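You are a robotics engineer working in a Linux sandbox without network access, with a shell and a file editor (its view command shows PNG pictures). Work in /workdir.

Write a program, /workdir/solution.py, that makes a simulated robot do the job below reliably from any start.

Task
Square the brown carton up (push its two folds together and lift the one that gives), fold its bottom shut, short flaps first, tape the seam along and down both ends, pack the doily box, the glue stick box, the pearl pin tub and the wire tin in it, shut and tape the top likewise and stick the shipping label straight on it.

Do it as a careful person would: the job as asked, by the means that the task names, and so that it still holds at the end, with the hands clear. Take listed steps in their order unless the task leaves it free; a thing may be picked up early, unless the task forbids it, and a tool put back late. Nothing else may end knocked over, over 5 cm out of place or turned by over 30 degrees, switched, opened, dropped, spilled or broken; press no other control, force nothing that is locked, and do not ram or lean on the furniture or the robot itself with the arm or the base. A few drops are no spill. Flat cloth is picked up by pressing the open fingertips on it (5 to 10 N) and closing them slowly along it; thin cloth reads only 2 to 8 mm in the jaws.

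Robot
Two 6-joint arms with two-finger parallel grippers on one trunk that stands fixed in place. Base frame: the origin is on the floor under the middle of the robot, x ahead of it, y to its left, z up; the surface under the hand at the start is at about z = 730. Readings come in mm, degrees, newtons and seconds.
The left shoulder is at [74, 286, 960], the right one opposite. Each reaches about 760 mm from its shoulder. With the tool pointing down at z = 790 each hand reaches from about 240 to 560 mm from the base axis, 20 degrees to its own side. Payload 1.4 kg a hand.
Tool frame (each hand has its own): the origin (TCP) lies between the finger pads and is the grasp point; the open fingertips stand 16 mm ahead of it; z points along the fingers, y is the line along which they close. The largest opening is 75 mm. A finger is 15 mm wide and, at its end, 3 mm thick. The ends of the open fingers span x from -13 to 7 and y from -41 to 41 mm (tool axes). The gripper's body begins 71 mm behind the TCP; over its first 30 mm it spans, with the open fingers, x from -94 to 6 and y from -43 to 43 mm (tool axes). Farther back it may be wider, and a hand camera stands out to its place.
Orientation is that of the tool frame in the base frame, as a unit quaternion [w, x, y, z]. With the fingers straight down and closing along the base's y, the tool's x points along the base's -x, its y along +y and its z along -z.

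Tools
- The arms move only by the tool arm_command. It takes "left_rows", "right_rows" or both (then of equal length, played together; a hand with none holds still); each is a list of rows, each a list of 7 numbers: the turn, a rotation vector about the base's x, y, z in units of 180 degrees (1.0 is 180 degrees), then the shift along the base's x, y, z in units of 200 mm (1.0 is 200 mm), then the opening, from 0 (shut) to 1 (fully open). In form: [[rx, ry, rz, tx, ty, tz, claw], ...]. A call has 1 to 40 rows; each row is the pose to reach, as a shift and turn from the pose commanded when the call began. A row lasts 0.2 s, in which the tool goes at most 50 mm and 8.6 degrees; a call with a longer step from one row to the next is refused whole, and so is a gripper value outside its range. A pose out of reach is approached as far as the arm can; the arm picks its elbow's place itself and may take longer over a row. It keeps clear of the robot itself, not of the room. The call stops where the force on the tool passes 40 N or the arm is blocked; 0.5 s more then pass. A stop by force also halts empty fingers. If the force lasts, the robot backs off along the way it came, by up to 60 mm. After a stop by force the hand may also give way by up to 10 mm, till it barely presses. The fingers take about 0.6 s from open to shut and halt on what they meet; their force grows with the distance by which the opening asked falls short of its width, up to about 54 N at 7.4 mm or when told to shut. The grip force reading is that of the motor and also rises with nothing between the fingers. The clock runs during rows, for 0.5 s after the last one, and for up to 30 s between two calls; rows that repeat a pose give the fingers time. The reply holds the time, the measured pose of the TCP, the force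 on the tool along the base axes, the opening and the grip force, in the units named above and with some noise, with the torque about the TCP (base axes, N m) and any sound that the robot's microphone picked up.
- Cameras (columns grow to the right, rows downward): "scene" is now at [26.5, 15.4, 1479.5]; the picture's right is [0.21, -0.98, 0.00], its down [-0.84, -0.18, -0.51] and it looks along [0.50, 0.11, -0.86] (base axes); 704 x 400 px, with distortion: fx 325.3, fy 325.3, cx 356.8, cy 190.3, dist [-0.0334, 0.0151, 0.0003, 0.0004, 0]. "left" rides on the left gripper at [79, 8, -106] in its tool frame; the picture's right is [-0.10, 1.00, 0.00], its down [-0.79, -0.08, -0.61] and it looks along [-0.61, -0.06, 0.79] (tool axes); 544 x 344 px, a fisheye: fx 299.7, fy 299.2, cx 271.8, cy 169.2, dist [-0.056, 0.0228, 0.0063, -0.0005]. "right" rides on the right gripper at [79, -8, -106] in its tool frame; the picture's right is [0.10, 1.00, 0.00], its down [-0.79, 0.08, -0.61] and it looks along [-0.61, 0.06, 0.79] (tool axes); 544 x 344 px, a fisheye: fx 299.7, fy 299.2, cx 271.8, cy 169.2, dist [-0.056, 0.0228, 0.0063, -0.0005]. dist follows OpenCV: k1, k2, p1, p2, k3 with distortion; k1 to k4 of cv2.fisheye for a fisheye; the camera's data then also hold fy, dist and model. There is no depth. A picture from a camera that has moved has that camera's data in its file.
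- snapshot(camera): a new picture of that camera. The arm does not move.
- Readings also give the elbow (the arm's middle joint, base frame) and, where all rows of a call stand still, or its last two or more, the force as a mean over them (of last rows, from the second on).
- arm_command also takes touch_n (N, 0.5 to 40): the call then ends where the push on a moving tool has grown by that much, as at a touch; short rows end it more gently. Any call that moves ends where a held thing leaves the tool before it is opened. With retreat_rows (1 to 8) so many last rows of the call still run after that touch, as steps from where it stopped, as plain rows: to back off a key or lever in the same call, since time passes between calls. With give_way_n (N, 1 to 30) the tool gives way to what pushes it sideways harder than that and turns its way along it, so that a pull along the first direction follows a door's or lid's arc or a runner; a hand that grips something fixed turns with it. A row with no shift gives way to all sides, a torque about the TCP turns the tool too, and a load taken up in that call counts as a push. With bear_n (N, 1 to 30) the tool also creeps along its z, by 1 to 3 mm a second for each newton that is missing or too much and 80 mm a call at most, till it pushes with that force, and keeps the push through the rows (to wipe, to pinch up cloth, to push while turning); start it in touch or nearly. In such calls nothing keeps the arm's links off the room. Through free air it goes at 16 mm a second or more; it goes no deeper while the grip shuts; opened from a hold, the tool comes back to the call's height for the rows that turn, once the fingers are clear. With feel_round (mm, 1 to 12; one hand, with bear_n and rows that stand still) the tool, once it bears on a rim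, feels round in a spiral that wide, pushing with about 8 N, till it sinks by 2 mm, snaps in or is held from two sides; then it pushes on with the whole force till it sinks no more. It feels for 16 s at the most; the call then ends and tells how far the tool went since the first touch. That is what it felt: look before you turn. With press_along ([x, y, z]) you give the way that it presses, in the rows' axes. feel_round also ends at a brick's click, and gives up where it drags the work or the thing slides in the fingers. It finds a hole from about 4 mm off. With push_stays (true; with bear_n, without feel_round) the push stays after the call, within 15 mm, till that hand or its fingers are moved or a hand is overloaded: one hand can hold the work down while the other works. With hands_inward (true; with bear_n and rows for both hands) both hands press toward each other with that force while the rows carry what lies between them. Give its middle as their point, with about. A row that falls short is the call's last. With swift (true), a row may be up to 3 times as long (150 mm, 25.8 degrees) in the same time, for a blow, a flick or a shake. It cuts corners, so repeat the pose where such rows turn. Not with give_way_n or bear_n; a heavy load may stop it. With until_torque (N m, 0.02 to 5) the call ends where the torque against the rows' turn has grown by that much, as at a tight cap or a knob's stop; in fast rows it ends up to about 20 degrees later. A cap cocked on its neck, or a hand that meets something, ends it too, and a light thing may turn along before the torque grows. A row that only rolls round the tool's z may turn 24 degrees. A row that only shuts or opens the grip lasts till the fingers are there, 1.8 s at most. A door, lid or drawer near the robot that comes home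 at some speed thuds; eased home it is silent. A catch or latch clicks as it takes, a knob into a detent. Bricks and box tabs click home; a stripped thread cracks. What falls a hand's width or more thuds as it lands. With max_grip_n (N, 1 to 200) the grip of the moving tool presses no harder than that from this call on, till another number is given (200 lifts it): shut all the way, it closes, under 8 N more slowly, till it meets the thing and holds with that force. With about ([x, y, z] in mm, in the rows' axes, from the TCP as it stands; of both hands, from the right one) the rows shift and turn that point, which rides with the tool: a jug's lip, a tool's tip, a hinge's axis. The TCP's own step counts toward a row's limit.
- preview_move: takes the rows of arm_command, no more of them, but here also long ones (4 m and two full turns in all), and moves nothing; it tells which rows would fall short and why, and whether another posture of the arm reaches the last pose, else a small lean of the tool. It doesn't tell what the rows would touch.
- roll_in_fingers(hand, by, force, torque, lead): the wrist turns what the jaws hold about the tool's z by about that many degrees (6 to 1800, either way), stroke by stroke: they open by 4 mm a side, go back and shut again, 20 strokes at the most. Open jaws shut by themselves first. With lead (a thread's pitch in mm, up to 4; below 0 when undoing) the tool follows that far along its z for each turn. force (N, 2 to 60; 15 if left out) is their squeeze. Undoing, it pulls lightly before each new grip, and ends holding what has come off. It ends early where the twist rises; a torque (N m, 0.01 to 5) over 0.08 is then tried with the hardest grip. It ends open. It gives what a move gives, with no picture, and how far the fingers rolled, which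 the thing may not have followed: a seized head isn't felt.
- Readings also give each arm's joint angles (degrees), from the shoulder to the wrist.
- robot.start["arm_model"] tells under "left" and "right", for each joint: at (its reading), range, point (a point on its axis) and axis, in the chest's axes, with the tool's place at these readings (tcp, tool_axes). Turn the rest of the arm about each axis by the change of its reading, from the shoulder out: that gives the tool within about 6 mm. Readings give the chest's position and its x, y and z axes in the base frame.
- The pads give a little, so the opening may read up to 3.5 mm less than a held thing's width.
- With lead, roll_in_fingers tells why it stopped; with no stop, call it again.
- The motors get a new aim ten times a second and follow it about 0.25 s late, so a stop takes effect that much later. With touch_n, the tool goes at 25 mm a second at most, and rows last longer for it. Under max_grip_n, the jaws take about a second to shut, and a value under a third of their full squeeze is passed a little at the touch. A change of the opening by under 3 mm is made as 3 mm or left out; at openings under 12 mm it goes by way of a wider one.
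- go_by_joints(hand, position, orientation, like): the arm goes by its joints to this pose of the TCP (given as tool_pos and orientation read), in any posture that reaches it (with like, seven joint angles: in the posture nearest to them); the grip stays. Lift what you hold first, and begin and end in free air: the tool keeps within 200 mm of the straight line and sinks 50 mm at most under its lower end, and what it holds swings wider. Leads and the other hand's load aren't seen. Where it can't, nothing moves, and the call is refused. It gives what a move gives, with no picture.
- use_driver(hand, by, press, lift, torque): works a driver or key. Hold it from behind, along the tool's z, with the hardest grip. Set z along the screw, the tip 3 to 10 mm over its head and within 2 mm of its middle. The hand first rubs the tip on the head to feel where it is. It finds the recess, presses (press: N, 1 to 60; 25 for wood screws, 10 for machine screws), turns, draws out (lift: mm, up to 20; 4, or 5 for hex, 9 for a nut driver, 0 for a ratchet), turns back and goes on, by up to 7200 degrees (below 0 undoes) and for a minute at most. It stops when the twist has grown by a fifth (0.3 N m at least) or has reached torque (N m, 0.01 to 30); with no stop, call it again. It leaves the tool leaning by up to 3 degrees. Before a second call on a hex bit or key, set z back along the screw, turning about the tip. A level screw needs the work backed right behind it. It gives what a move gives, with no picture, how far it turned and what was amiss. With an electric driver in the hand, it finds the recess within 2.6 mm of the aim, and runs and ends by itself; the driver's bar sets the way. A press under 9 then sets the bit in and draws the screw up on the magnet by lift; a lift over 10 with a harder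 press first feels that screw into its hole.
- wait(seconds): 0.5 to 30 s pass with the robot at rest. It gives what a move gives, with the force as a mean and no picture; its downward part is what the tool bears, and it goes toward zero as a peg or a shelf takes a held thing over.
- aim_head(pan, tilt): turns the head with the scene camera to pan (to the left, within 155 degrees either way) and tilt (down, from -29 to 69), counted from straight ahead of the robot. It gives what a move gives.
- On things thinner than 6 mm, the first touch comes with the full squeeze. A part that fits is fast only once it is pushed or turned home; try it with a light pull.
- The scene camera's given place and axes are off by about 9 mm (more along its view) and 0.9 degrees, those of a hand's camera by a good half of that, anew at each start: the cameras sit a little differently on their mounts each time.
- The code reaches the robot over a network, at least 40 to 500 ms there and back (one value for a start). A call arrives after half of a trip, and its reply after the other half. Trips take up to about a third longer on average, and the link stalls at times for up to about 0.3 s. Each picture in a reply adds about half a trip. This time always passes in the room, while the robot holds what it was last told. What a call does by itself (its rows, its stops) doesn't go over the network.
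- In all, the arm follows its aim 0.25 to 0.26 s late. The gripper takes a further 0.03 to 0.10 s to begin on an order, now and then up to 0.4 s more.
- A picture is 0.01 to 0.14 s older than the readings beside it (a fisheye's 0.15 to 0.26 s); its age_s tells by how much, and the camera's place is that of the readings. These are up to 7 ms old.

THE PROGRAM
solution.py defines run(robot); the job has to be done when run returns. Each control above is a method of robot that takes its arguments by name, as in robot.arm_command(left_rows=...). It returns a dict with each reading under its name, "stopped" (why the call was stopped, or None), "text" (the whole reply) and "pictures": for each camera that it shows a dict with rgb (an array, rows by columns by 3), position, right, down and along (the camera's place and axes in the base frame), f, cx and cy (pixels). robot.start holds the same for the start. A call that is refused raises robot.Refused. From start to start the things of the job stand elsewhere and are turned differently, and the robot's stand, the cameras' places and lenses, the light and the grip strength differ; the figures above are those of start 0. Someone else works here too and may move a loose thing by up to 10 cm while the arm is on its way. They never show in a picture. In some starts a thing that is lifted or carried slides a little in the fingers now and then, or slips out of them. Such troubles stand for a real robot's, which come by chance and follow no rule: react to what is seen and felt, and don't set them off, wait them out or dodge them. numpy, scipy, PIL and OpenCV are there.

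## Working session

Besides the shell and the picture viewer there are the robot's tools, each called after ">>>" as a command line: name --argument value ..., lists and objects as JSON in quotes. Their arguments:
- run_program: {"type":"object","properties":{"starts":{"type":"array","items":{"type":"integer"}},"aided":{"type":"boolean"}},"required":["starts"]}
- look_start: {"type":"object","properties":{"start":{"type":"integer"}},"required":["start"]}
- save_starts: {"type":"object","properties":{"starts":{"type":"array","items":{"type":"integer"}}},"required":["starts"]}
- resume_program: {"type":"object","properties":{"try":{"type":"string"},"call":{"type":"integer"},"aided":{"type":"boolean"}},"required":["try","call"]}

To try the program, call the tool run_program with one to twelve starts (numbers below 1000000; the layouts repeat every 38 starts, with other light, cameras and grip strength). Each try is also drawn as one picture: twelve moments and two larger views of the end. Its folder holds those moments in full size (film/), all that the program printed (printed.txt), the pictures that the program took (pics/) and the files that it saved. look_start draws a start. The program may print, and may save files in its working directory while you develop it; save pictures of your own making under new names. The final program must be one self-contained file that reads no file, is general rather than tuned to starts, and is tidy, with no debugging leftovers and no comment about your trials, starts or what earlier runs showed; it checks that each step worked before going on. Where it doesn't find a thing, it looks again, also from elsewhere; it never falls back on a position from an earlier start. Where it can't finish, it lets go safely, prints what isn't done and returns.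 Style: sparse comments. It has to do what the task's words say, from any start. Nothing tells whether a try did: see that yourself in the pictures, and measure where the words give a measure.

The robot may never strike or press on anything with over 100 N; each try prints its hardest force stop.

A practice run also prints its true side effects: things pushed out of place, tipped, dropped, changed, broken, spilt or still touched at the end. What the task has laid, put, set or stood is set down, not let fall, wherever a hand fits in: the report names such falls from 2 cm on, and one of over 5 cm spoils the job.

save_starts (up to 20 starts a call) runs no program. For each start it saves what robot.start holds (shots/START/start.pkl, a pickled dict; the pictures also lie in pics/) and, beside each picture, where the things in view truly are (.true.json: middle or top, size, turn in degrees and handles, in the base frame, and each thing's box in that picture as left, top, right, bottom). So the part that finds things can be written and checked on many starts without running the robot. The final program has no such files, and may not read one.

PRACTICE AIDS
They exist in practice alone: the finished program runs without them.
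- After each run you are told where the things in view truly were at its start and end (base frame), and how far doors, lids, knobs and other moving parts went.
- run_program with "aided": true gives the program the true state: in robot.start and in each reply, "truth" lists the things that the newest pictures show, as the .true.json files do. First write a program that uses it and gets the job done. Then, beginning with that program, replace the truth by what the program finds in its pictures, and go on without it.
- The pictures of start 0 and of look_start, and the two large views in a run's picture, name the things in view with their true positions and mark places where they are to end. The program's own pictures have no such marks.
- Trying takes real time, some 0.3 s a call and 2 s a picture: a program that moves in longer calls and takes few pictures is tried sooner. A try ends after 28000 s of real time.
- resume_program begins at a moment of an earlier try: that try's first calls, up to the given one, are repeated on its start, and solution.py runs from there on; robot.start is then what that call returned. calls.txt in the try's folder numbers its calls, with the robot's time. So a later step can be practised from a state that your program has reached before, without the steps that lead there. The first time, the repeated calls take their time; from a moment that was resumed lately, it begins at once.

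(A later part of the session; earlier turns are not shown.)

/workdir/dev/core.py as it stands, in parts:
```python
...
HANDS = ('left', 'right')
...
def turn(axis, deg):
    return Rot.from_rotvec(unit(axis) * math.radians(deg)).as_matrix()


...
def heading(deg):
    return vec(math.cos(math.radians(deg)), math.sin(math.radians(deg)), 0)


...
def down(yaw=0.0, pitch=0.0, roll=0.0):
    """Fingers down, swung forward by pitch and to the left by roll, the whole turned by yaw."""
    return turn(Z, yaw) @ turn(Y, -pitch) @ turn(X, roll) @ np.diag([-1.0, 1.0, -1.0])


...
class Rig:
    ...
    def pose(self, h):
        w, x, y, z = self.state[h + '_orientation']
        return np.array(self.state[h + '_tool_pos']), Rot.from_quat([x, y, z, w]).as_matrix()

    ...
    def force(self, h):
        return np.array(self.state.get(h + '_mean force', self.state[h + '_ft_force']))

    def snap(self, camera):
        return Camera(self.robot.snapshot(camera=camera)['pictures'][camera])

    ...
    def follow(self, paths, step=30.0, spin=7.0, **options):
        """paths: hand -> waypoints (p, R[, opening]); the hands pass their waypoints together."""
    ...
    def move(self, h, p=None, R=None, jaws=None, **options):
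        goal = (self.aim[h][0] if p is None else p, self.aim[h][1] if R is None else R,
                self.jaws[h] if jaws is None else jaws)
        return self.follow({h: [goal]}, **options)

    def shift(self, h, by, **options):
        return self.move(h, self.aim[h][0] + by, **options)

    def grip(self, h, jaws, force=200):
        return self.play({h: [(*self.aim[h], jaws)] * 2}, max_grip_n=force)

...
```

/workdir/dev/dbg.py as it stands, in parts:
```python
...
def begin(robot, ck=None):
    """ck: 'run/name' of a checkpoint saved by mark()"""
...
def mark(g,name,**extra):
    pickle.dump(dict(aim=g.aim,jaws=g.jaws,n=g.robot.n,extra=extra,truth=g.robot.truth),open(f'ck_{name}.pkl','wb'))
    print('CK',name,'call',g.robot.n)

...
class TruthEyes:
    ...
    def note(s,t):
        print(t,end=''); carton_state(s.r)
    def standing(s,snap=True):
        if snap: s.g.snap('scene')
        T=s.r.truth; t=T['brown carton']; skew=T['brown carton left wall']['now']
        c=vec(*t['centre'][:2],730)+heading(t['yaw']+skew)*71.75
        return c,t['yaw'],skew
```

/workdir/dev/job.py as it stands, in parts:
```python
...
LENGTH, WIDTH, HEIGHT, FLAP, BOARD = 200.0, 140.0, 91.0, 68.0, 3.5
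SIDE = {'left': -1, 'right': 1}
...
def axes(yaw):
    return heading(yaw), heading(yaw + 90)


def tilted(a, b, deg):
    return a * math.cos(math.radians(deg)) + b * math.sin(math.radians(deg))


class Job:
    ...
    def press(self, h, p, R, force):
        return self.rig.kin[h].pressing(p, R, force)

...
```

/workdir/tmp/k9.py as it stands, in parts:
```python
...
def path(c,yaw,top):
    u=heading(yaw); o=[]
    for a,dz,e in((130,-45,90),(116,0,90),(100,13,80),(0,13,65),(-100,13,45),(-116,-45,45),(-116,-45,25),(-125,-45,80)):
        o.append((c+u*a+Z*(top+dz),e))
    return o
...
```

>>> resume_program --try "runs/026_start2" --call 19 --aided true

```text
start 2: the program ran to its end; ended at 93 s after 32 calls; force stops 6, the hardest at 48 N; side effects: none; picture: runs/031_start2/film.png
truly, at the start (base frame, mm): brown carton middle [386.0, 0.0, 732.0], turned -88.0 degrees; doily box middle [496.0, 194.0, 746.0], turned -64.0 degrees; brown carton inside top [347.0, -1.0, 803.0], turned -88.0 degrees; glue stick box middle [346.0, 247.0, 741.0], turned -36.0 degrees; pearl pin tub middle [630.0, -142.0, 747.0], turned 127.0 degrees; wire tin middle [788.0, -315.0, 743.0], turned 159.0 degrees; shipping label middle [539.0, 330.0, 805.0], turned -91.0 degrees; doily ruffle middle [202.0, 558.0, 769.0], turned -16.0 degrees; doily ruffle middle [285.0, 574.0, 769.0], turned 31.0 degrees; doily ruffle middle [186.0, 643.0, 769.0], turned -157.0 degrees; doily ruffle middle [268.0, 659.0, 769.0], turned -110.0 degrees; ribbon bow middle [390.0, 595.0, 762.0], turned 101.0 degrees; teal tape gun middle [497.0, -400.0, 759.0], turned 16.0 degrees; pick board middle [277.0, 617.0, 743.0], turned -79.0 degrees; doily ruffle middle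 [351.0, 675.0, 769.0], turned -63.0 degrees; brown carton right bottom flap middle [315.0, -173.0, 734.0], turned to -0.0 degrees (shut 90.0, open 0.0)
truly, at the end (base frame, mm): brown carton middle [362.0, -44.0, 846.0], turned -56.0 degrees; doily box middle [496.0, 194.0, 746.0], turned -64.0 degrees; brown carton inside top [421.0, -4.0, 886.0], turned -56.0 degrees; glue stick box middle [346.0, 247.0, 741.0], turned -36.0 degrees; pearl pin tub middle [630.0, -142.0, 747.0], turned 127.0 degrees; wire tin middle [788.0, -315.0, 743.0], turned 159.0 degrees; shipping label middle [539.0, 330.0, 805.0], turned -91.0 degrees; doily ruffle middle [285.0, 574.0, 769.0], turned 31.0 degrees; doily ruffle middle [202.0, 558.0, 769.0], turned -16.0 degrees; teal tape gun middle [497.0, -400.0, 759.0], turned 16.0 degrees; ribbon bow middle [390.0, 595.0, 762.0], turned 101.0 degrees; brown carton right bottom flap middle [486.0, -105.0, 924.0], turned to 1.4 degrees (shut 90.0, open 0.0); doily ruffle middle [268.0, 659.0, 769.0], turned -110.0 degrees; pick board middle [277.0, 617.0, 743.0], turned -79.0 degrees; brown carton left bottom flap middle [380.0, 44.0, 918.0], turned to 34.2 degrees (shut 90.0, open 0.0); label feeder middle [565.0, 330.0, 767.0], turned -91.0 degrees
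truly, parts that move: brown carton right bottom flap turns from 90 (shut) to 0 (open) degrees: -0 at the start, -0 to 11.3 on the way, 1.4 at the end; brown carton right wall turns from 90 (shut) to 0 (open) degrees: 81.7 at the start, 59 to 81.7 on the way, 76.7 at the end; brown carton back wall turns from 90 (shut) to 0 (open) degrees: 98.3 at the start, 98.3 to 121 on the way, 103.3 at the end; brown carton right top flap turns from 90 (shut) to 0 (open) degrees: -0 at the start, -1 to 0.5 on the way, 0.5 at the end; brown carton back bottom flap turns from 90 (shut) to 0 (open) degrees: 0 at the start, -3.6 to 1.2 on the way, -1.4 at the end; brown carton back top flap turns from 90 (shut) to 0 (open) degrees: 0 at the start, 0 to 0.3 on the way, 0.3 at the end; brown carton left wall turns from 90 (shut) to 0 (open) degrees: 81.7 at the start, 59 to 81.7 on the way, 76.7 at the end; brown carton left bottom flap turns from 90 (shut) to 0 (open) degrees: 0 at the start, 0 to 68.8 on the way, 34.2 at the end
.4] F[-0.2 -4.3  4.3] o37.0 g0.0  stopped in row 6 (left hand): the force on the tool passed its limit at 45 N (the readings are from after the stop); the commanded pose is now the measured one {'stops so far': '1, the hardest at 45 N'}
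(90, array([-4. ,  8.5, 12.4]), array([-0.2, -4.3,  4.3]))   T c[331, -25, 846] y-53 t90 fbf=-33 lbf=53 lw=61 rbf=3
  #41 arm_  L [354.2  34.9 927.2] F[-1.9  8.7 12.9] o33.8 g0.0 R [ 410.2 -115.1  907.4] F[ 2.3 -5.6  7.1] o37.0 g0.1  stopped in row 4 (left hand): the force on the tool passed its limit at 48 N (the readings are from after the stop); the commanded pose is now the measured one {'stops so far': '2, the hardest at 48 N'}
(115, array([-1.9,  8.7, 12.9]), array([ 2.3, -5.6,  7.1]))   T c[333, -27, 846] y-53 t90 fbf=-33 lbf=54 lw=62 rbf=4
  #43 arm_  L [358.4  36.1 927. ] F[-2.4  7.2 12.9] o36.9 g0.0 R [ 413.8 -113.8  907.6] F[-1.3 -5.3 10.6] o36.9 g0.1  stopped in row 3 (left hand): the force on the tool passed its limit at 45 N (the readings are from after the stop); the commanded pose is now the measured one {'stops so far': '3, the hardest at 48 N'}
(135, array([-2.4,  7.2, 12.9]), array([-1.3, -5.3, 10.6]))   T c[337, -26, 846] y-54 t90 fbf=-33 lbf=55 lw=63 rbf=6
  #45 arm_  L [363.1  38.  926.5] F[-4.   6.4 13.1] o36.9 g0.1 R [ 417.7 -112.3  908.3] F[-0.1 -4.1  9.3] o36.9 g0.1  stopped in row 3 (left hand): the force on the tool passed its limit at 44 N (the readings are from after the stop); the commanded pose is now the measured one {'stops so far': '4, the hardest at 48 N'}
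(150, array([-4. ,  6.4, 13.1]), array([-0.1, -4.1,  9.3]))   T c[342, -25, 846] y-54 t90 fbf=-33 lbf=56 lw=65 rbf=7
  #47 arm_  L [369.6  42.3 924.5] F[-2.9  6.3 14.7] o36.7 g0.0 R [ 425.  -108.8  907.6] F[-1.5 -1.4  3. ] o36.9 g0.0  stopped in row 3 (left hand): the force on the tool passed its limit at 48 N (the readings are from after the stop); the commanded pose is now the measured one {'stops so far': '5, the hardest at 48 N'}
(165, array([-2.9,  6.3, 14.7]), array([-1.5, -1.4,  3. ]))   T c[349, -20, 845] y-53 t89 fbf=-33 lbf=58 lw=66 rbf=5
  #49 arm_  L [388.4  38.2 914.6] F[-1.   3.1 11.8] o36.9 g0.0 R [ 440.7 -133.   887.2] F[ 0.2 -2.7  4.1] o36.9 g0.1  stopped in row 4 (left hand): the force on the tool passed its limit at 45 N (the readings are from after the stop); the commanded pose is now the measured one {'stops so far': '6, the hardest at 48 N'}
rest   T c[362, -44, 846] y-56 t90 fbf=-31 lbf=34 lw=77
CK shorts call 51
```

```bash
cd /workdir; head -8 runs/031_start2/printed.txt | cut -c1-200; python3 -m pip list 2>/dev/null | head -40; ls runs/031_start2/pics | grep png | tr '\n' ' '; python3 dev/montage.py 031 04 05 -s 2 -c 3 -r 290,100,560,300
```

```text
[-1.6 -1.4 28.4]
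stood   T c[302, -20, 846] y-84 t90 lw=79
CK stood call 30
(20, array([-1.3,  4.1,  1.2]), array([ 1.4, -3.8,  0.3]))   T c[324, -32, 846] y-61 t90 fbf=-3 lbf=13 lw=67 rbf=7
(45, array([-2.8,  7.3,  5.6]), array([ 1.6, -7.1,  1.8]))   T c[327, -25, 846] y-56 t90 bbf=-3 fbf=-16 lbf=34 lw=62 rbf=11
(70, array([-5.3, 12.8, 15.7]), array([  2.3, -10.8,   4.1]))   T c[331, -21, 846] y-53 t90 bbf=-4 fbf=-34 lbf=52 lw=59 rbf=11
  #39 arm_  L [351.2  36.2 927.9] F[-4.   8.5 12.4] o34.6 g0.0 R [ 409.1 -112.1  907.4] F[-0.2 -4.3  4.3] o37.0 g0.0  stopped in row 6 (left hand): the force on the tool passed its limit at 45 N (the 
(90, array([-4. ,  8.5, 12.4]), array([-0.2, -4.3,  4.3]))   T c[331, -25, 846] y-53 t90 fbf=-33 lbf=53 lw=61 rbf=3
029_scene.png 041_scene.png 042_scene.png 046_scene.png 048_scene.png 050_scene.png 052_scene.png 054_scene.png 056_scene.png 058_scene.png 060_scene.png 064_scene.png /workdir/runs/031_start2 9 (1200, 1620, 3)
```

View /workdir/tmp/a.png

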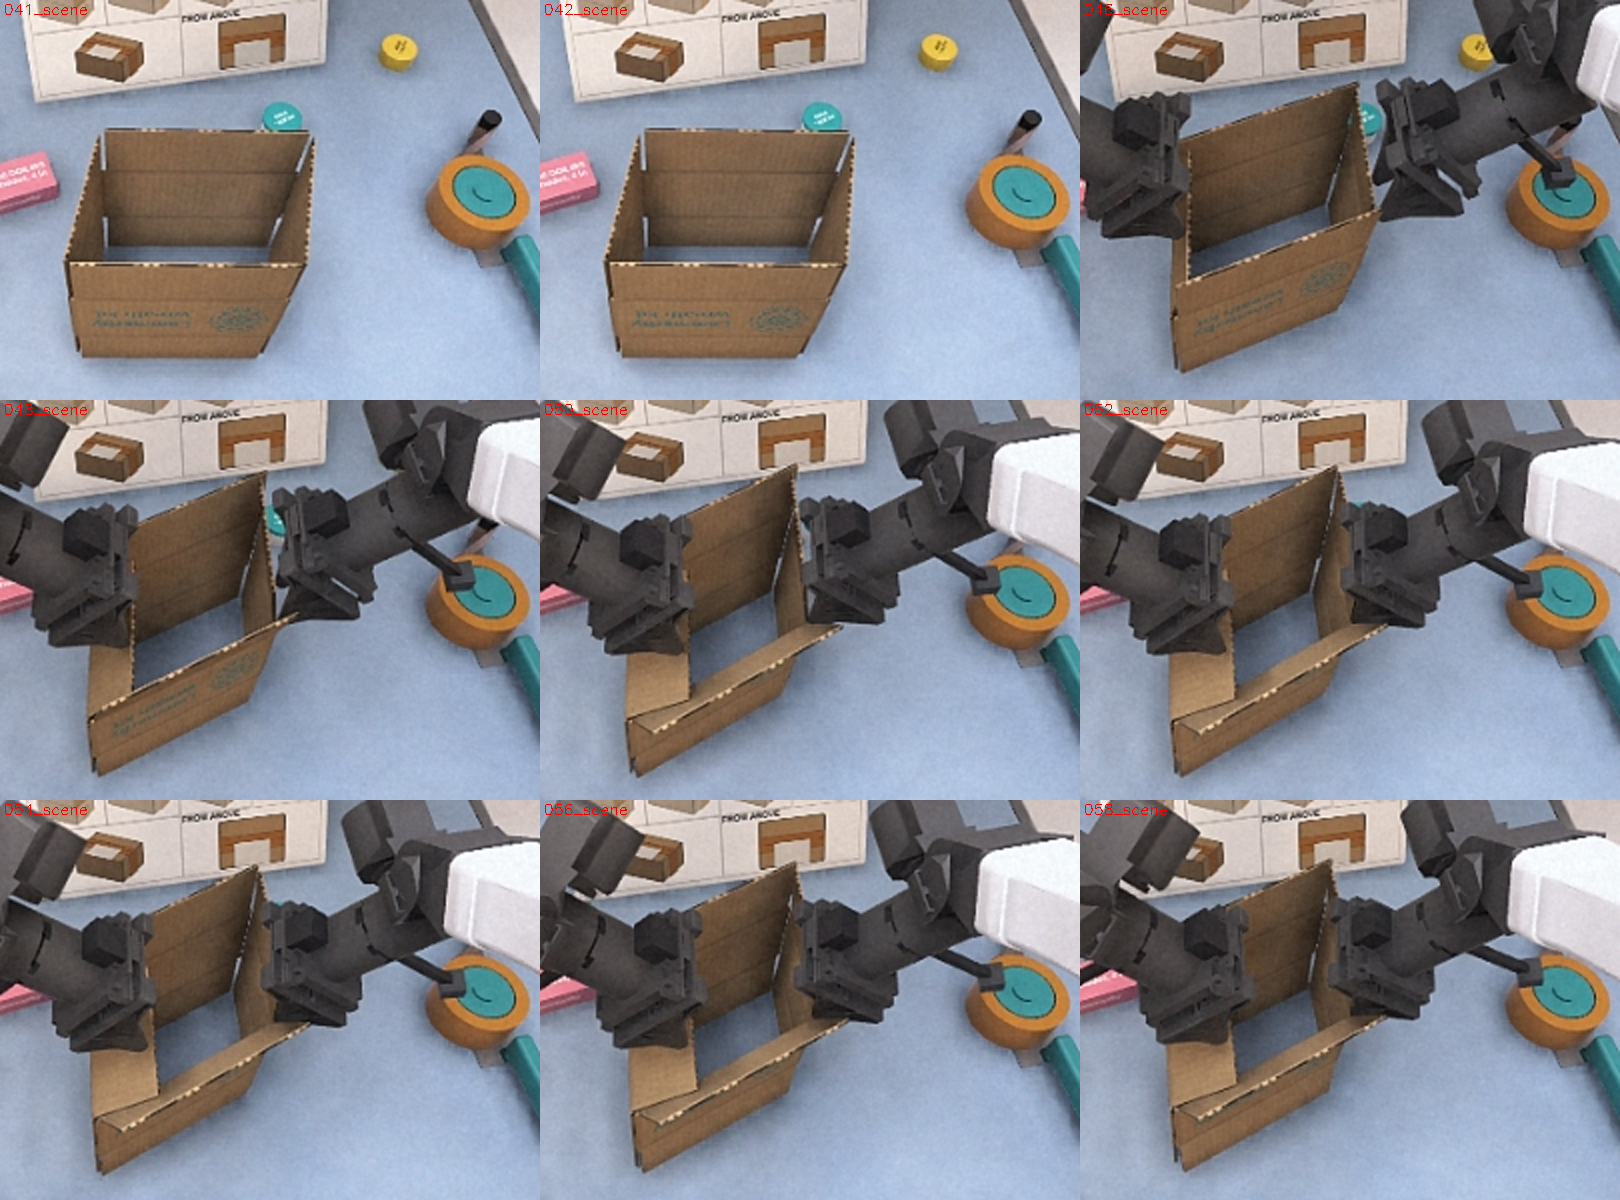

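```bash
cd /workdir; cat > solution.py <<'E'
import sys; sys.path.insert(0,'/workdir/dev')
from dbg import *
from job import *
def run(robot):
    robot,g,ex=begin(robot,'031/stood'); robot.quiet=2
    e=TruthEyes(g); j=Job(g,e)
    c,yaw,skew=e.standing(); u,v=axes(yaw)
    c=c+u*71.75*math.cos(math.radians(skew))
    def hold(h,up=0,force=0*Z):
        s=SIDE[h]; R=down(yaw+90+90*s,35)
        return j.press(h,c+v*71.75+u*s*55+Z*(164+42+up),R,force)
    def at(h,phi,e=0):
        s=SIDE[h]
        R=down(yaw+90+90*s,np.interp(phi,(90,135),(45,33)))
        r=50; f=np.interp(phi,(-5,25,135),(0,5,8))*tilted(-s*u,-Z,phi)
        return j.press(h,c+u*s*100+Z*160+r*tilted(Z,-s*u,phi)+4*tilted(s*u,Z,phi)-R[:,2]*16+v*e,R,f),f
    for h,o in (('left','right'),('right','left')):
        g.follow({o:[(*hold(o,70),70),hold(o)]}); g.grip(o,0)
        if h=='right':
            g.grip(h,40); g.move(h,*hold(h,70))
        g.snap('scene'); e.note('held')
        g.follow({h:[(at(h,-35)[0][0]+Z*70,at(h,-35)[0][1],0),at(h,-35)[0]]})
        last=-35
        for top in (20,45,70,90,115,135,150):
            w=[at(h,a,0 if h=='left' else 15) for a in np.linspace(last,top,6)]; last=top
            why=g.follow({h:[x[0] for x in w],o:[hold(o,0,-x[1]*[1,1,0]) for x in w]})
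            g.snap('scene')
            e.note((top,g.force('left'),g.force('right')))
            if why: break
        w=[at(h,a) for a in np.linspace(top,45,8)]
        g.follow({h:[x[0] for x in w]+[(w[-1][0][0]+Z*90,w[-1][0][1])],o:[hold(o)]*9})
        g.snap('scene'); e.note('rest')
    mark(g,'shorts',c=c,yaw=yaw)
E
```

```text
(no output)
```

>>> resume_program --try "runs/031_start2" --call 30 --aided true

```text
start 2: the program ran to its end; ended at 122 s after 43 calls; force stops 0; side effects: kit carton back bottom is still touched; picture: runs/032_start2/film.png
truly, at the start (base frame, mm): brown carton middle [386.0, 0.0, 732.0], turned -88.0 degrees; doily box middle [496.0, 194.0, 746.0], turned -64.0 degrees; brown carton inside top [347.0, -1.0, 803.0], turned -88.0 degrees; glue stick box middle [346.0, 247.0, 741.0], turned -36.0 degrees; pearl pin tub middle [630.0, -142.0, 747.0], turned 127.0 degrees; wire tin middle [788.0, -315.0, 743.0], turned 159.0 degrees; shipping label middle [539.0, 330.0, 805.0], turned -91.0 degrees; doily ruffle middle [202.0, 558.0, 769.0], turned -16.0 degrees; doily ruffle middle [285.0, 574.0, 769.0], turned 31.0 degrees; doily ruffle middle [186.0, 643.0, 769.0], turned -157.0 degrees; doily ruffle middle [268.0, 659.0, 769.0], turned -110.0 degrees; ribbon bow middle [390.0, 595.0, 762.0], turned 101.0 degrees; teal tape gun middle [497.0, -400.0, 759.0], turned 16.0 degrees; pick board middle [277.0, 617.0, 743.0], turned -79.0 degrees; doily ruffle middle [351.0, 675.0, 769.0], turned -63.0 degrees; brown carton right bottom flap middle [315.0, -173.0, 734.0], turned to -0.0 degrees (shut 90.0, open 0.0)
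truly, at the end (base frame, mm): brown carton middle [362.0, 83.0, 846.0], turned -83.0 degrees; doily box middle [496.0, 194.0, 746.0], turned -64.0 degrees; brown carton inside top [433.0, 92.0, 886.0], turned -83.0 degrees; glue stick box middle [346.0, 247.0, 741.0], turned -36.0 degrees; pearl pin tub middle [630.0, -142.0, 747.0], turned 127.0 degrees; wire tin middle [788.0, -315.0, 743.0], turned 159.0 degrees; shipping label middle [539.0, 330.0, 805.0], turned -91.0 degrees; brown carton back bottom flap middle [443.0, -33.0, 928.0], turned to 2.3 degrees (shut 90.0, open 0.0); brown carton right bottom flap middle [414.0, -76.0, 924.0], turned to -0.5 degrees (shut 90.0, open 0.0); brown carton front bottom flap middle [362.0, 83.0, 928.0], turned to 0.1 degrees (shut 90.0, open 0.0); brown carton back wall middle [444.0, -33.0, 846.0], turned to 153.3 degrees (shut 90.0, open 0.0); brown carton left bottom flap middle [392.0, 125.0, 924.0], turned to 1.0 degrees (shut 90.0, open 0.0); brown carton right wall middle [414.0, -76.0, 846.0], turned to 26.7 degrees (shut 90.0, open 0.0); brown carton left wall middle [392.0, 125.0, 847.0], turned to 26.7 degrees (shut 90.0, open 0.0); brown carton back top flap middle [444.0, -33.0, 765.0], turned to 0.7 degrees (shut 90.0, open 0.0); brown carton right top flap middle [414.0, -76.0, 769.0], turned to -1.4 degrees (shut 90.0, open 0.0)
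truly, parts that move: brown carton right bottom flap turns from 90 (shut) to 0 (open) degrees: -0 at the start, -0.9 to 3 on the way, -0.5 at the end; brown carton right wall turns from 90 (shut) to 0 (open) degrees: 81.7 at the start, 17.9 to 132.1 on the way, 26.7 at the end; brown carton back wall turns from 90 (shut) to 0 (open) degrees: 98.3 at the start, 47.9 to 162.1 on the way, 153.3 at the end; brown carton right top flap turns from 90 (shut) to 0 (open) degrees: -0 at the start, -1.9 to -0 on the way, -1.4 at the end; brown carton back bottom flap turns from 90 (shut) to 0 (open) degrees: 0 at the start, -2.6 to 2.3 on the way, 2.3 at the end; brown carton back top flap turns from 90 (shut) to 0 (open) degrees: 0 at the start, 0 to 3.4 on the way, 0.7 at the end; brown carton left wall turns from 90 (shut) to 0 (open) degrees: 81.7 at the start, 17.9 to 132.1 on the way, 26.7 at the end; brown carton left bottom flap turns from 90 (shut) to 0 (open) degrees: 0 at the start, 0 to 5 on the way, 1 at the end
held   T c[300, -20, 847] y-84 t90 lw=79
(20, array([-1.7,  1.9, -1.2]), array([ 5.4, -0.7,  0.3]))   T c[316, -89, 848] y-84 t90 lbf=5 lw=109
(45, array([-3.2,  3.4, -0.5]), array([-0.7, -1.7, -1.2]))   T c[329, -106, 849] y-83 t90 lbf=5 lw=118
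(70, array([0.6, 0.3, 1. ]), array([-1.9, -1.7, -1.3]))   T c[334, -116, 847] y-84 t90 lbf=4 lw=122
(90, array([-0.8,  1.1,  1.3]), array([3.7, 0.9, 1.7]))   T c[335, -119, 846] y-84 t90 lbf=3 lw=122
(115, array([-4.8,  4.6,  7.7]), array([ 0.9, -2.1, -0.1]))   T c[343, -130, 846] y-85 t90 lbf=4 lw=127
(135, array([-4.4,  4.7,  8.1]), array([4.3, 0.6, 3.2]))   T c[351, -140, 846] y-85 t90 lbf=4 lw=132
(150, array([-0.9, -0.3,  1.3]), array([3.1, 0.1, 3.2]))   T c[346, -135, 847] y-85 t90 lbf=4 lw=129
rest   T c[307, -54, 846] y-84 t90 lw=91
held   T c[301, -51, 846] y-82 t90 bbf=2 lw=89
(20, array([-1.3,  2.2, -0.1]), array([ 1. , -2.6,  1.1]))   T c[304, 2, 847] y-83 t90 lw=66 rbf=3
(45, array([ 1.2,  2.1, -0.1]), array([-0.9, -3.9,  3.1]))   T c[313, 27, 846] y-82 t90 lw=56 rbf=3
(70, array([1.5, 1.8, 0.1]), array([-3.7, -3.2,  1.2]))   T c[332, 57, 847] y-83 t90 lw=41
(90, array([0. , 1.4, 3.6]), array([-0.6, -0.3,  3.2]))   T c[342, 65, 847] y-83 t90 bbf=2 lw=37
(115, array([ 3.9, -1.8,  4.1]), array([-1.1, -2.1,  5.6]))   T c[360, 81, 846] y-82 t90 bbf=2 btf=2 lw=27
(135, array([ 0.1,  0.1, -0.3]), array([-4. , -1.3,  4.1]))   T c[382, 93, 847] y-82 t90 bbf=2 btf=3 lw=18 rtf=-2
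(150, array([ 3.2, -1.8,  2.8]), array([-2.7, -1.2,  0.6]))   T c[375, 91, 847] y-82 t90 bbf=2 btf=3 lw=22
rest   T c[362, 83, 846] y-83 t90 bbf=2 lw=27
CK shorts call 73
```

```bash
cd /workdir; cat > solution.py <<'E'
import sys; sys.path.insert(0,'/workdir/dev')
from dbg import *
from job import *
def run(robot):
    robot,g,ex=begin(robot,'031/stood'); robot.quiet=2
    e=TruthEyes(g); j=Job(g,e)
    c,yaw,skew=e.standing(); u,v=axes(yaw)
    def short(h,d=0,up=0,force=0*Z):
        s=SIDE[h]; R=down(yaw+90+d,25)
        return j.press(h,c+u*s*101.75-heading(yaw+90+d)*16+Z*(160+45+up),R,force)
    def hold(h,up=0,force=0*Z):
        s=SIDE[h]; R=down(yaw+90+90*s,35)
        return j.press(h,c+v*71.75+u*s*55+Z*(164+42+up),R,force)
    def at(h,phi,jaws=44):
        s=SIDE[h]
        R=down(yaw+90,25,s*np.interp(phi,(30,90),(0,15)))
        r=48; f=np.interp(phi,(-5,25,135),(0,5,8))*tilted(-s*u,-Z,phi)
        tip=c+u*s*101.75+Z*160+r*tilted(Z,-s*u,phi)+2*tilted(s*u,Z,phi)-v*10
        return (*j.press(h,tip-R[:,2]*16+R[:,1]*s*jaws/2,R,f),jaws),f
    d=skew-90
    g.follow({'right':[(*short('right',d,70),70),short('right',d)],'left':[(at('left',-25)[0][0]+Z*70,*at('left',-25)[0][1:]),at('left',-25)[0]]}); g.grip('right',0)
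    g.snap('scene'); e.note('held')
    for h,o in (('left','right'),('right','left')):
        if h=='right':
            g.follow({o:[(*hold(o,70),70),hold(o)]}); g.grip(o,0)
            g.grip(h,44); g.snap('scene'); e.note('held')
        last=-25
        for top in (12,30,50,70,90,115,135,150):
            A=np.linspace(last,top,6); last=top
            w=[at(h,a) for a in A]
            why=g.follow({h:[x[0] for x in w],o:[hold(o,0,-x[1]*[1,1,0]) if o=='left' else short(o,np.interp(a,(5,25),(d,0)),0,-x[1]*[1,1,0]) for x,a in zip(w,A)]})
            g.snap('scene')
            e.note((top,g.force('left'),g.force('right')))
            if why: break
        w=[at(h,a) for a in np.linspace(top,55,8)]
        g.follow({h:[x[0] for x in w]+[(w[-1][0][0]+Z*90,w[-1][0][1])]})
        g.snap('scene'); e.note('rest')
    mark(g,'shorts',c=c,yaw=yaw)
E
```

```text
(no output)
```

>>> resume_program --try "runs/031_start2" --call 30 --aided true

```text
start 2: the program ran to its end; ended at 119 s after 42 calls; force stops 0; side effects: kit carton back bottom is still touched; picture: runs/033_start2/film.png
truly, at the start (base frame, mm): brown carton middle [386.0, 0.0, 732.0], turned -88.0 degrees; doily box middle [496.0, 194.0, 746.0], turned -64.0 degrees; brown carton inside top [347.0, -1.0, 803.0], turned -88.0 degrees; glue stick box middle [346.0, 247.0, 741.0], turned -36.0 degrees; pearl pin tub middle [630.0, -142.0, 747.0], turned 127.0 degrees; wire tin middle [788.0, -315.0, 743.0], turned 159.0 degrees; shipping label middle [539.0, 330.0, 805.0], turned -91.0 degrees; doily ruffle middle [202.0, 558.0, 769.0], turned -16.0 degrees; doily ruffle middle [285.0, 574.0, 769.0], turned 31.0 degrees; doily ruffle middle [186.0, 643.0, 769.0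], turned -157.0 degrees; doily ruffle middle [268.0, 659.0, 769.0], turned -110.0 degrees; ribbon bow middle [390.0, 595.0, 762.0], turned 101.0 degrees; teal tape gun middle [497.0, -400.0, 759.0], turned 16.0 degrees; pick board middle [277.0, 617.0, 743.0], turned -79.0 degrees; doily ruffle middle [351.0, 675.0, 769.0], turned -63.0 degrees; brown carton right bottom flap middle [315.0, -173.0, 734.0], turned to -0.0 degrees (shut 90.0, open 0.0)
truly, at the end (base frame, mm): brown carton middle [309.0, -40.0, 847.0], turned -81.0 degrees; doily box middle [496.0, 194.0, 746.0], turned -64.0 degrees; brown carton inside top [380.0, -29.0, 887.0], turned -81.0 degrees; glue stick box middle [346.0, 247.0, 741.0], turned -36.0 degrees; pearl pin tub middle [630.0, -142.0, 747.0], turned 127.0 degrees; wire tin middle [788.0, -315.0, 743.0], turned 159.0 degrees; shipping label middle [539.0, 330.0, 805.0], turned -91.0 degrees; brown carton back bottom flap middle [451.0, -26.0, 929.0], turned to 1.6 degrees (shut 90.0, open 0.0); brown carton left bottom flap middle [368.0, 33.0, 896.0], turned to 80.2 degrees (shut 90.0, open 0.0); brown carton back wall middle [452.0, -25.0, 847.0], turned to 92.9 degrees (shut 90.0, open 0.0); brown carton right bottom flap middle [394.0, -116.0, 919.0], turned to 30.6 degrees (shut 90.0, open 0.0); brown carton left wall middle [364.0, 68.0, 849.0], turned to 87.1 degrees (shut 90.0, open 0.0); brown carton front bottom flap middle [308.0, -41.0, 929.0], turned to -1.4 degrees (shut 90.0, open 0.0); brown carton back top flap middle [448.0, -24.0, 766.0], turned to 5.6 degrees (shut 90.0, open 0.0); brown carton left top flap middle [364.0, 69.0, 771.0], turned to 0.0 degrees (shut 90.0, open 0.0); brown carton right wall middle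 [396.0, -133.0, 846.0], turned to 87.1 degrees (shut 90.0, open 0.0)
truly, parts that move: brown carton right bottom flap turns from 90 (shut) to 0 (open) degrees: -0 at the start, -0 to 43.2 on the way, 30.6 at the end; brown carton right wall turns from 90 (shut) to 0 (open) degrees: 79.1 at the start, 79.1 to 91.1 on the way, 87.1 at the end; brown carton left bottom flap turns from 90 (shut) to 0 (open) degrees: 0 at the start, 0 to 144.3 on the way, 80.2 at the end; brown carton front bottom flap turns from 90 (shut) to 0 (open) degrees: 0.1 at the start, -2.8 to 0.1 on the way, -1.4 at the end; brown carton left wall turns from 90 (shut) to 0 (open) degrees: 79.1 at the start, 79.1 to 91.1 on the way, 87.1 at the end; brown carton back bottom flap turns from 90 (shut) to 0 (open) degrees: 1.2 at the start, 1.1 to 4 on the way, 1.6 at the end; brown carton back wall turns from 90 (shut) to 0 (open) degrees: 100.9 at the start, 88.9 to 100.9 on the way, 92.9 at the end; brown carton right top flap turns from 90 (shut) to 0 (open) degrees: -0 at the start, -0.2 to -0 on the way, -0.2 at the end
held   T c[302, -24, 846] y-84 t90 lw=79 rbf=3
(12, array([0.3, 3. , 2.7]), array([1.4, 0.1, 3.2]))   T c[303, -28, 849] y-84 t90 lbf=13 lw=83 rbf=4
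(30, array([-0.9,  6.8,  0.5]), array([ 1.9, -2.5,  3. ]))   T c[302, -40, 847] y-84 t90 lbf=24 lw=89 rbf=3
(50, array([0.9, 2.6, 2.8]), array([ 0. , -3.2,  2.5]))   T c[302, -39, 846] y-84 t90 lbf=47 lw=89 rbf=3
(70, array([1.9, 0.5, 2.7]), array([ 1.5, -2.6,  4.1]))   T c[302, -39, 846] y-84 t90 lbf=69 lw=89 rbf=3
(90, array([ 1.4, -0.3,  4.9]), array([-0.9, -0.6,  1.3]))   T c[303, -39, 846] y-84 t90 lbf=86 lw=89 rbf=3
(115, array([ 2.6, -2.8,  3.3]), array([2.6, 2.9, 5.3]))   T c[302, -39, 846] y-84 t90 fbf=-2 lbf=117 lw=89 rbf=3
(135, array([ 2.9, -3.5,  3.7]), array([-1.2,  2.2,  2.9]))   T c[303, -39, 846] y-83 t90 fbf=-3 lbf=139 lw=89 rbf=3
(150, array([-1. , -5.5, 10.7]), array([1.9, 5.6, 4.8]))   T c[303, -39, 846] y-83 t90 fbf=-3 lbf=144 lw=89 rbf=3
rest   T c[300, -49, 847] y-82 t90 lbf=80 lw=87 rbf=5
held   T c[299, -50, 847] y-83 t90 bbf=2 lbf=80 lw=88
(12, array([2.3, 3.1, 1.9]), array([ 0.7, -4.5, -1.7]))   T c[296, -43, 848] y-84 t90 bbf=2 lbf=80 lw=87 rbf=12
(30, array([-1.4,  5.5, -1. ]), array([-2.3, -7.9,  2.3]))   T c[296, -42, 847] y-85 t90 bbf=2 lbf=80 lw=87 rbf=22
(50, array([4.1, 4.8, 1.4]), array([-1.6, -5.7, 12. ]))   T c[296, -41, 847] y-85 t90 bbf=2 lbf=80 lw=87 rbf=29
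(70, array([-2.2,  5.9, -3.3]), array([-4.1, -6.4, 21.1]))   T c[297, -41, 846] y-85 t90 lbf=80 lw=87 rbf=42
(90, array([3. , 1.2, 2.8]), array([-2.9, -7.9, 26.9]))   T c[298, -41, 846] y-85 t90 lbf=80 lw=87 rbf=43
(115, array([5.3, 4.1, 2.8]), array([-3.9, -8.2, 33.5]))   T c[307, -41, 846] y-82 t90 bbf=2 btf=13 lbf=80 lw=88 rbf=43
  #69 arm_  L [450.2  47.5 936.6] F[2.7 1.3 0.8] o2.7 g56.0 R [ 395.5 -110.6  902.8] F[-4.5 -2.5 15.2] o43.3 g1.1  stopped in row 5 (right hand): the held thing left the tool; the commanded pose is now the measured one 
(135, array([2.7, 1.3, 0.8]), array([-4.5, -2.5, 15.2]))   T c[318, -50, 848] y-80 t91 bbf=4 btf=16 lbf=80 lw=91 rbf=31
rest   T c[309, -40, 847] y-81 t90 bbf=2 btf=6 lbf=80 lw=87 rbf=31
CK shorts call 72
```

```bash
cd /workdir; ls runs/033_start2/pics | grep png | tr '\n' ' '; python3 dev/montage.py 033 051 059 073 075 077 079 -s 2 -c 3 -r 290,100,560,300
```

```text
043_scene.png 044_scene.png 047_scene.png 049_scene.png 051_scene.png 053_scene.png 055_scene.png 057_scene.png 059_scene.png 061_scene.png 063_scene.png 065_scene.png 070_scene.png 072_scene.png 074_scene.png 076_scene.png 078_scene.png 080_scene.png 082_scene.png 084_scene.png 086_scene.png /workdir/runs/033_start2 2 (400, 1620, 3)
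```

```bash
cd /workdir; python3 dev/montage.py 033 051 061 070 074 076 078 -s 1.8 -c 3 -r 290,100,560,300
```

```text
/workdir/runs/033_start2 6 (720, 1458, 3)
```

View /workdir/tmp/a.png

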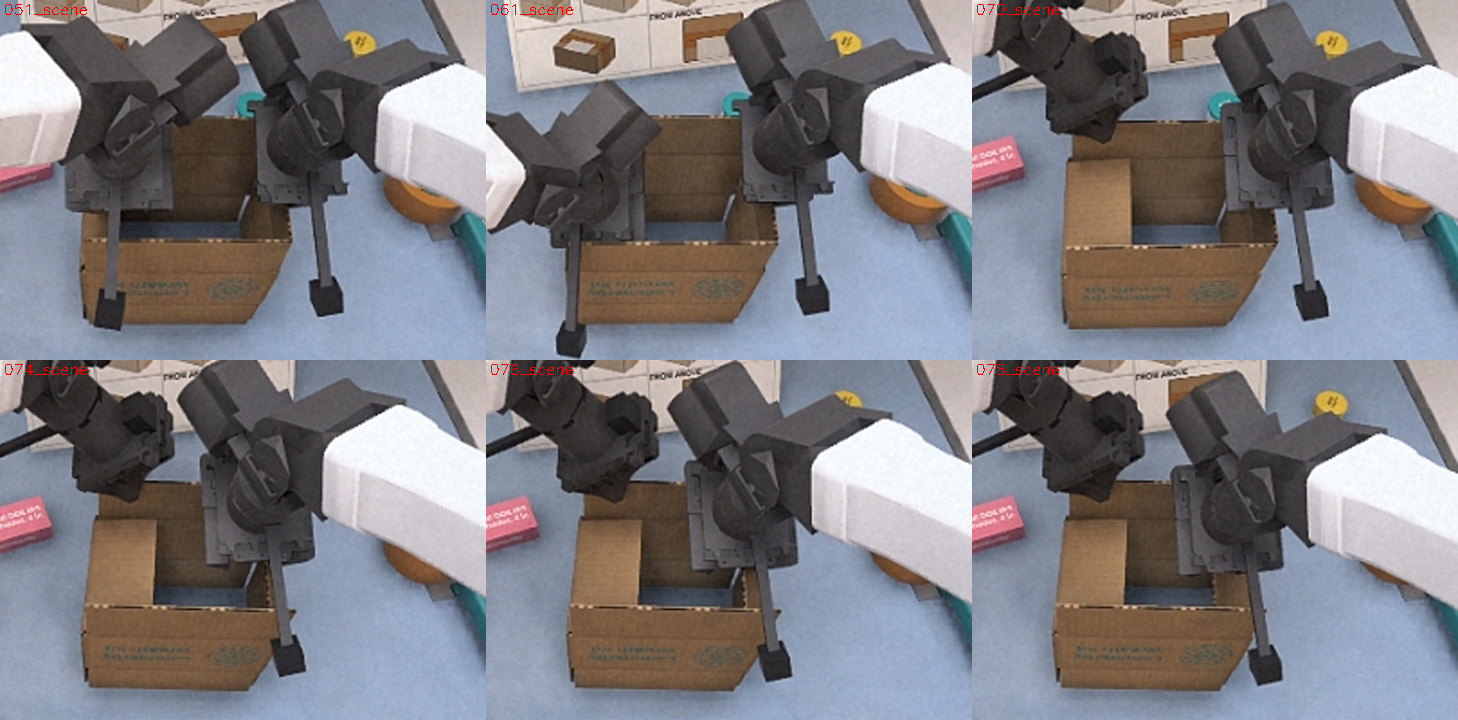

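```bash
cd /workdir; cat >> dev/job.py <<'E'

    def fold(self, h, hinge, inward, posture, stiffness, stages, holder=None, twist=None):
        """Pushes a flap round its hinge with a fingertip; posture(tip, deg) gives the hand's pose for that."""
        rig = self.rig
        lag = 0.0
        if holder:
            held, was = rig.aim[holder], rig.pose(holder)[0]
        for stage in stages:
            paths = {k: [] for k in (h, holder) if k}
            for deg in stage:
                r = np.interp(deg, (0, 42, 65, 145), (48, 54, 52, 48))
                force = np.interp(deg, (-5, 25, 90, 140), (0, 7, 7.5, 9)) * stiffness * tilted(inward, -Z, deg)
                force -= inward * min(0, np.dot(force, inward)) * 0.5
                tip = hinge + r * tilted(Z, inward, deg) + inward * lag * np.interp(deg, (45, 90), (1, 0.4))
                p, R, jaws = posture(tip - 2 * tilted(inward, -Z, deg), deg)
                paths[h].append((*self.press(h, p, R, force), jaws))
                if holder:
                    turned = turn(Z, twist(deg)) if twist else np.eye(3)
                    paths[holder].append(self.press(holder, held[0], turned @ held[1], -force * [1, 1, 0]))
            why = rig.follow(paths, step=12)
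            slip = p - rig.pose(h)[0] - inward * lag * np.interp(deg, (45, 90), (1, 0.4))
            if holder:
                slip += rig.pose(holder)[0] - was
            if deg < 50:
                lag += np.dot(slip, inward)
            rig.snap('scene'); self.eyes.note((deg, slip, round(lag), rig.force('left'), rig.force('right')))
            if why:
                break
        if holder and twist:
            held = held[0], turn(Z, twist(90)) @ held[1]
        return held if holder else None

    def close_flaps(self, c, yaw, skew):
        rig = self.rig
        u, v = axes(yaw)
        top = c + Z * (HEIGHT / 2 + FLAP + 2.5)
        ends = {h: top + Z * 42 + u * SIDE[h] * (LENGTH + BOARD) / 2 - v * 10 for h in HANDS}
        far = top + Z * (HEIGHT / 2 + 2.5) + v * (WIDTH + BOARD) / 2 - u * 62
        near = far - v * (WIDTH + BOARD) + u * 112

        def straddle(h, jaws=44):
            def posture(tip, deg):
                R = down(yaw + 90, 25, SIDE[h] * np.interp(deg, (30, 90), (0, 15)))
                return tip - R[:, 2] * 16 + R[:, 1] * SIDE[h] * jaws / 2, R, jaws
            return posture

        def poke(tip, deg):
            R = down(yaw + 90, 45)
            return tip - R[:, 2] * 16 + R[:, 0] * 8 * np.interp(deg, (45, 90), (1, 0)), R, 20

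        def rake(tip, deg):
            R = down(yaw, 35)
            return tip - R[:, 2] * 16 - v * 25, R, 50

        def arrive(goals):
            rig.follow({h: [(p + Z * 75, R, jaws), (p, R, jaws)] for h, (p, R, jaws) in goals.items()})

        def withdraw(h, holder, held):
            back = [straddle(h)(ends[h] + 50 * tilted(Z, -SIDE[h] * u, deg), deg) for deg in (120, 100, 80, 60)]
            rig.follow({h: back + [(back[-1][0] + Z * 90, back[-1][1])], holder: [held] * 5})

        short = ((-5, 10, 20, 28), (35, 45), (55, 65, 78, 90, 102, 115, 125, 135, 143))
        arrive({'left': straddle('left')(ends['left'] + Z * 46 - u * 22, 0),
                'right': (ends['right'] + Z * 45 - v * 6, down(yaw + skew, 25), 70)})
        rig.grip('right', 0)
        held = self.fold('left', ends['left'], u, straddle('left'), 1.0, short, 'right',
                         lambda deg: np.interp(deg, (5, 25), (0, 90 - skew)))
        withdraw('left', 'right', held)
        arrive({'left': (far + Z * 42, down(yaw, 35), 70)})
        rig.grip('left', 0)
        rig.grip('right', 44)
        held = self.fold('right', ends['right'], -u, straddle('right'), 1.0, short, 'left')
        withdraw('right', 'left', held)
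        rig.snap('scene'); self.eyes.note('shorts')
        long = ((-5, 10, 20, 28), (35, 45), (55, 65, 78, 90, 97))
        arrive({'right': poke(near + Z * 46 - v * 22, 0)})
        self.fold('right', near, v, poke, 1.45, long, 'left')
        rig.grip('left', 50)
        self.fold('left', far, -v, rake, 1.45, long)
        rig.shift('right', Z * 80)
        rig.snap('scene'); self.eyes.note('shut')
E
cat > solution.py <<'E'
import sys; sys.path.insert(0,'/workdir/dev')
from dbg import *
from job import *
def run(robot):
    robot,g,ex=begin(robot,'031/stood'); robot.quiet=2
    e=TruthEyes(g); j=Job(g,e)
    j.close_flaps(*e.standing())
    mark(g,'shut')
E
```

```text
(no output)
```

>>> resume_program --try "runs/031_start2" --call 30 --aided true

```text
start 2: the program ran to its end; ended at 116 s after 37 calls; force stops 2, the hardest at 42 N; side effects: kit carton back bottom is still touched; picture: runs/034_start2/film.png
truly, at the start (base frame, mm): brown carton middle [386.0, 0.0, 732.0], turned -88.0 degrees; doily box middle [496.0, 194.0, 746.0], turned -64.0 degrees; brown carton inside top [347.0, -1.0, 803.0], turned -88.0 degrees; glue stick box middle [346.0, 247.0, 741.0], turned -36.0 degrees; pearl pin tub middle [630.0, -142.0, 747.0], turned 127.0 degrees; wire tin middle [788.0, -315.0, 743.0], turned 159.0 degrees; shipping label middle [539.0, 330.0, 805.0], turned -91.0 degrees; doily ruffle middle [202.0, 558.0, 769.0], turned -16.0 degrees; doily ruffle middle [285.0, 574.0, 769.0], turned 31.0 degrees; doily ruffle middle [186.0, 643.0, 769.0], turned -157.0 degrees; doily ruffle middle [268.0, 659.0, 769.0], turned -110.0 degrees; ribbon bow middle [390.0, 595.0, 762.0], turned 101.0 degrees; teal tape gun middle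 [497.0, -400.0, 759.0], turned 16.0 degrees; pick board middle [277.0, 617.0, 743.0], turned -79.0 degrees; doily ruffle middle [351.0, 675.0, 769.0], turned -63.0 degrees; brown carton right bottom flap middle [315.0, -173.0, 734.0], turned to -0.0 degrees (shut 90.0, open 0.0)
truly, at the end (base frame, mm): brown carton middle [338.0, -75.0, 846.0], turned -43.0 degrees; doily box middle [496.0, 194.0, 746.0], turned -64.0 degrees; brown carton inside top [386.0, -22.0, 886.0], turned -43.0 degrees; glue stick box middle [346.0, 247.0, 741.0], turned -36.0 degrees; pearl pin tub middle [630.0, -142.0, 747.0], turned 127.0 degrees; wire tin middle [788.0, -315.0, 743.0], turned 159.0 degrees; shipping label middle [539.0, 330.0, 805.0], turned -91.0 degrees; brown carton back bottom flap middle [439.0, 26.0, 928.0], turned to 1.8 degrees (shut 90.0, open 0.0); brown carton front bottom flap middle [338.0, -75.0, 927.0], turned to 1.1 degrees (shut 90.0, open 0.0); brown carton left bottom flap middle [338.0, 21.0, 899.0], turned to 72.3 degrees (shut 90.0, open 0.0); brown carton back wall middle [439.0, 27.0, 846.0], turned to 92.6 degrees (shut 90.0, open 0.0); brown carton left wall middle [314.0, 45.0, 846.0], turned to 87.4 degrees (shut 90.0, open 0.0); brown carton right bottom flap middle [461.0, -91.0, 924.0], turned to 6.3 degrees (shut 90.0, open 0.0); brown carton right wall middle [464.0, -93.0, 846.0], turned to 87.4 degrees (shut 90.0, open 0.0); brown carton back top flap middle [440.0, 27.0, 765.0], turned to -0.8 degrees (shut 90.0, open 0.0); brown carton left top flap middle [314.0, 45.0, 769.0], turned to 0.0 degrees (shut 90.0, open 0.0)
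truly, parts that move: brown carton right bottom flap turns from 90 (shut) to 0 (open) degrees: -0 at the start, -0 to 16.4 on the way, 6.3 at the end; brown carton right wall turns from 90 (shut) to 0 (open) degrees: 79.1 at the start, 79 to 88.8 on the way, 87.4 at the end; brown carton left bottom flap turns from 90 (shut) to 0 (open) degrees: 0 at the start, 0 to 139.9 on the way, 72.3 at the end; brown carton front bottom flap turns from 90 (shut) to 0 (open) degrees: 0.1 at the start, -3 to 2.9 on the way, 1.1 at the end; brown carton left wall turns from 90 (shut) to 0 (open) degrees: 79.1 at the start, 79 to 88.8 on the way, 87.4 at the end; brown carton back bottom flap turns from 90 (shut) to 0 (open) degrees: 1.2 at the start, 1.2 to 2.8 on the way, 1.8 at the end; brown carton back wall turns from 90 (shut) to 0 (open) degrees: 100.9 at the start, 91.2 to 101 on the way, 92.6 at the end; brown carton right top flap turns from 90 (shut) to 0 (open) degrees: -0 at the start, -0 to 0.3 on the way, 0.3 at the end
1.8, -4.3,  1.3]))   T c[301, -36, 850] y-84 t90 lbf=34 lw=89 rbf=5
(45, array([ 6.7, -3.7,  3.6]), 4, array([0.8, 0.5, 2.8]), array([ 2.5, -1.4,  5.3]))   T c[301, -38, 849] y-83 t90 lbf=50 lw=89 rbf=4
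(143, array([ 5.2, -4.6,  3.8]), 4, array([ 0.1, -2.7,  1.9]), array([0.8, 3.4, 5.3]))   T c[301, -36, 846] y-83 t90 fbf=-2 lbf=140 lw=89 rbf=2
(28, array([ 3.6, -1.3,  1.5]), -2, array([-4. ,  6. , -0.6]), array([-1.4, -6.5,  1.5]))   T c[296, -28, 847] y-85 t90 bbf=2 fbf=-2 lbf=72 lw=86 rbf=14
(45, array([ 2.8, 11.3,  1.4]), 9, array([1.1, 2.5, 3.5]), array([-1.6, -7.3,  6.1]))   T c[296, -28, 846] y-84 t90 bbf=2 fbf=-2 lbf=72 lw=86 rbf=16
  #48 arm_  L [437.7  45.3 938.5] F[-1.6  3.1  3. ] o2.7 g55.8 R [356.1 -97.9 904.8] F[-0.8 -0.7 14.6] o44.5 g0.5  stopped in row 10 (right hand): the force on the tool passed its limit at 41 N (the readings are from after the stop); the commanded pose is now the measured one {'stops so far': '1, the hardest at 41 N'}
(143, array([  3.1,  19. , -34.5]), 9, array([-1.6,  3.1,  3. ]), array([-0.8, -0.7, 14.6]))   T c[296, -23, 847] y-85 t90 bbf=2 fbf=-3 lbf=72 lw=86 rbf=7
shorts   T c[299, -25, 847] y-84 t90 bbf=2 fbf=-2 lbf=72 lw=87 rbf=6
(28, array([ 3.7, 39. , -0.7]), 8, array([ 7.2,  1.1, -0.4]), array([-8.8, -3. , -0.5]))   T c[309, -42, 848] y-78 t90 bbf=3 fbf=3 lbf=72 lw=88 rbf=6
(45, array([11.7, 45.4,  2.7]), 24, array([ 8.3,  2.2, -0.2]), array([-11.6,  -2.9,   4.6]))   T c[320, -43, 846] y-76 t90 bbf=3 fbf=3 ftf=-5 lbf=72 lw=88 rbf=6
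(97, array([32. , 53.5,  1.2]), 24, array([13.4,  3.4,  0.6]), array([-20.1,  -5.9,  21.4]))   T c[345, -41, 843] y-73 t88 bbf=3 fbf=3 ftf=-22 lbf=72 lw=88 rbf=6
(28, array([ -3.5, -22.8,   5.2]), 6, array([10.1,  9.9,  5.3]), array([-8. , -8.5, 10.5]))   T c[340, -65, 845] y-45 t89 bbf=3 fbf=3 ftf=-15 lbf=72 lw=88 rbf=6
(45, array([-12.6, -24.2,   1.9]), 21, array([11.5, 10.9, 10.9]), array([-8.7, -9.2, 10.5]))   T c[340, -67, 845] y-44 t89 bbf=3 fbf=3 ftf=-14 lbf=72 lw=88 rbf=6
  #64 arm_  L [402.9  70.1 932.7] F[-0.6  3.   1.9] o49.8 g0.9  stopped in row 8 (left hand): the force on the tool passed its limit at 42 N (the readings are from after the stop); the commanded pose is now the measured one {'stops so far': '2, the hardest at 42 N'}
(97, array([-40.4, -25.8, -29.8]), 21, array([-0.6,  3. ,  1.9]), array([ 0.5, -0.5,  2.1]))   T c[342, -69, 846] y-45 t90 bbf=3 fbf=2 ftf=-8 lbf=72 lw=88 rbf=6
shut   T c[338, -75, 846] y-43 t90 bbf=2 ftf=-8 lbf=72 lw=87 rbf=6
CK shut call 67
```

```bash
cd /workdir; cat > solution.py <<'E'
import sys; sys.path.insert(0,'/workdir/dev')
from dbg import *
from job import *
def run(robot):
    robot,g,ex=begin(robot,'031/stood'); robot.quiet=2
    e=TruthEyes(g); j=Job(g,e)
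    c,yaw,skew=e.standing(); u,v=axes(yaw)
    top=c+Z*160
    ends={h:top+u*SIDE[h]*101.75-v*10 for h in HANDS}
    R=down(yaw+90,25)
    def grip(h,R): return ends[h]+Z*45-v*6,R
    for h,o in (('right','left'),('left','right')):
        s=SIDE[h]
        def at(a): return ends[h]+Z*48-u*s*a-R[:,2]*16+R[:,1]*s*22,R,44
        p,Ro=grip(o,down(yaw+skew,25))
        g.follow({h:[(at(-22)[0]+Z*75,R,44),at(-22)],o:[(p+Z*75,Ro,70),(p,Ro)]}); g.grip(o,0)
        p0=g.pose(o)[0]
        for a in (0,10,20,30,40,50,60,70,50,30,10,-22):
            g.follow({h:[at(a)],o:[(p,down(yaw+np.interp(a,(0,20),(skew,90)),25))]},step=8)
            g.snap('scene')
            if a in(30,60): g.snap(h)
            e.note((a,round(np.dot(g.pose(h)[0]-at(0)[0],-u*s)),round(np.dot(g.pose(o)[0]-p0,-u*s)),g.force(h),g.force(o)))
        g.grip(o,60); g.follow({k:[(g.aim[k][0]+Z*75,g.aim[k][1])] for k in HANDS})
E
```

```text
(no output)
```

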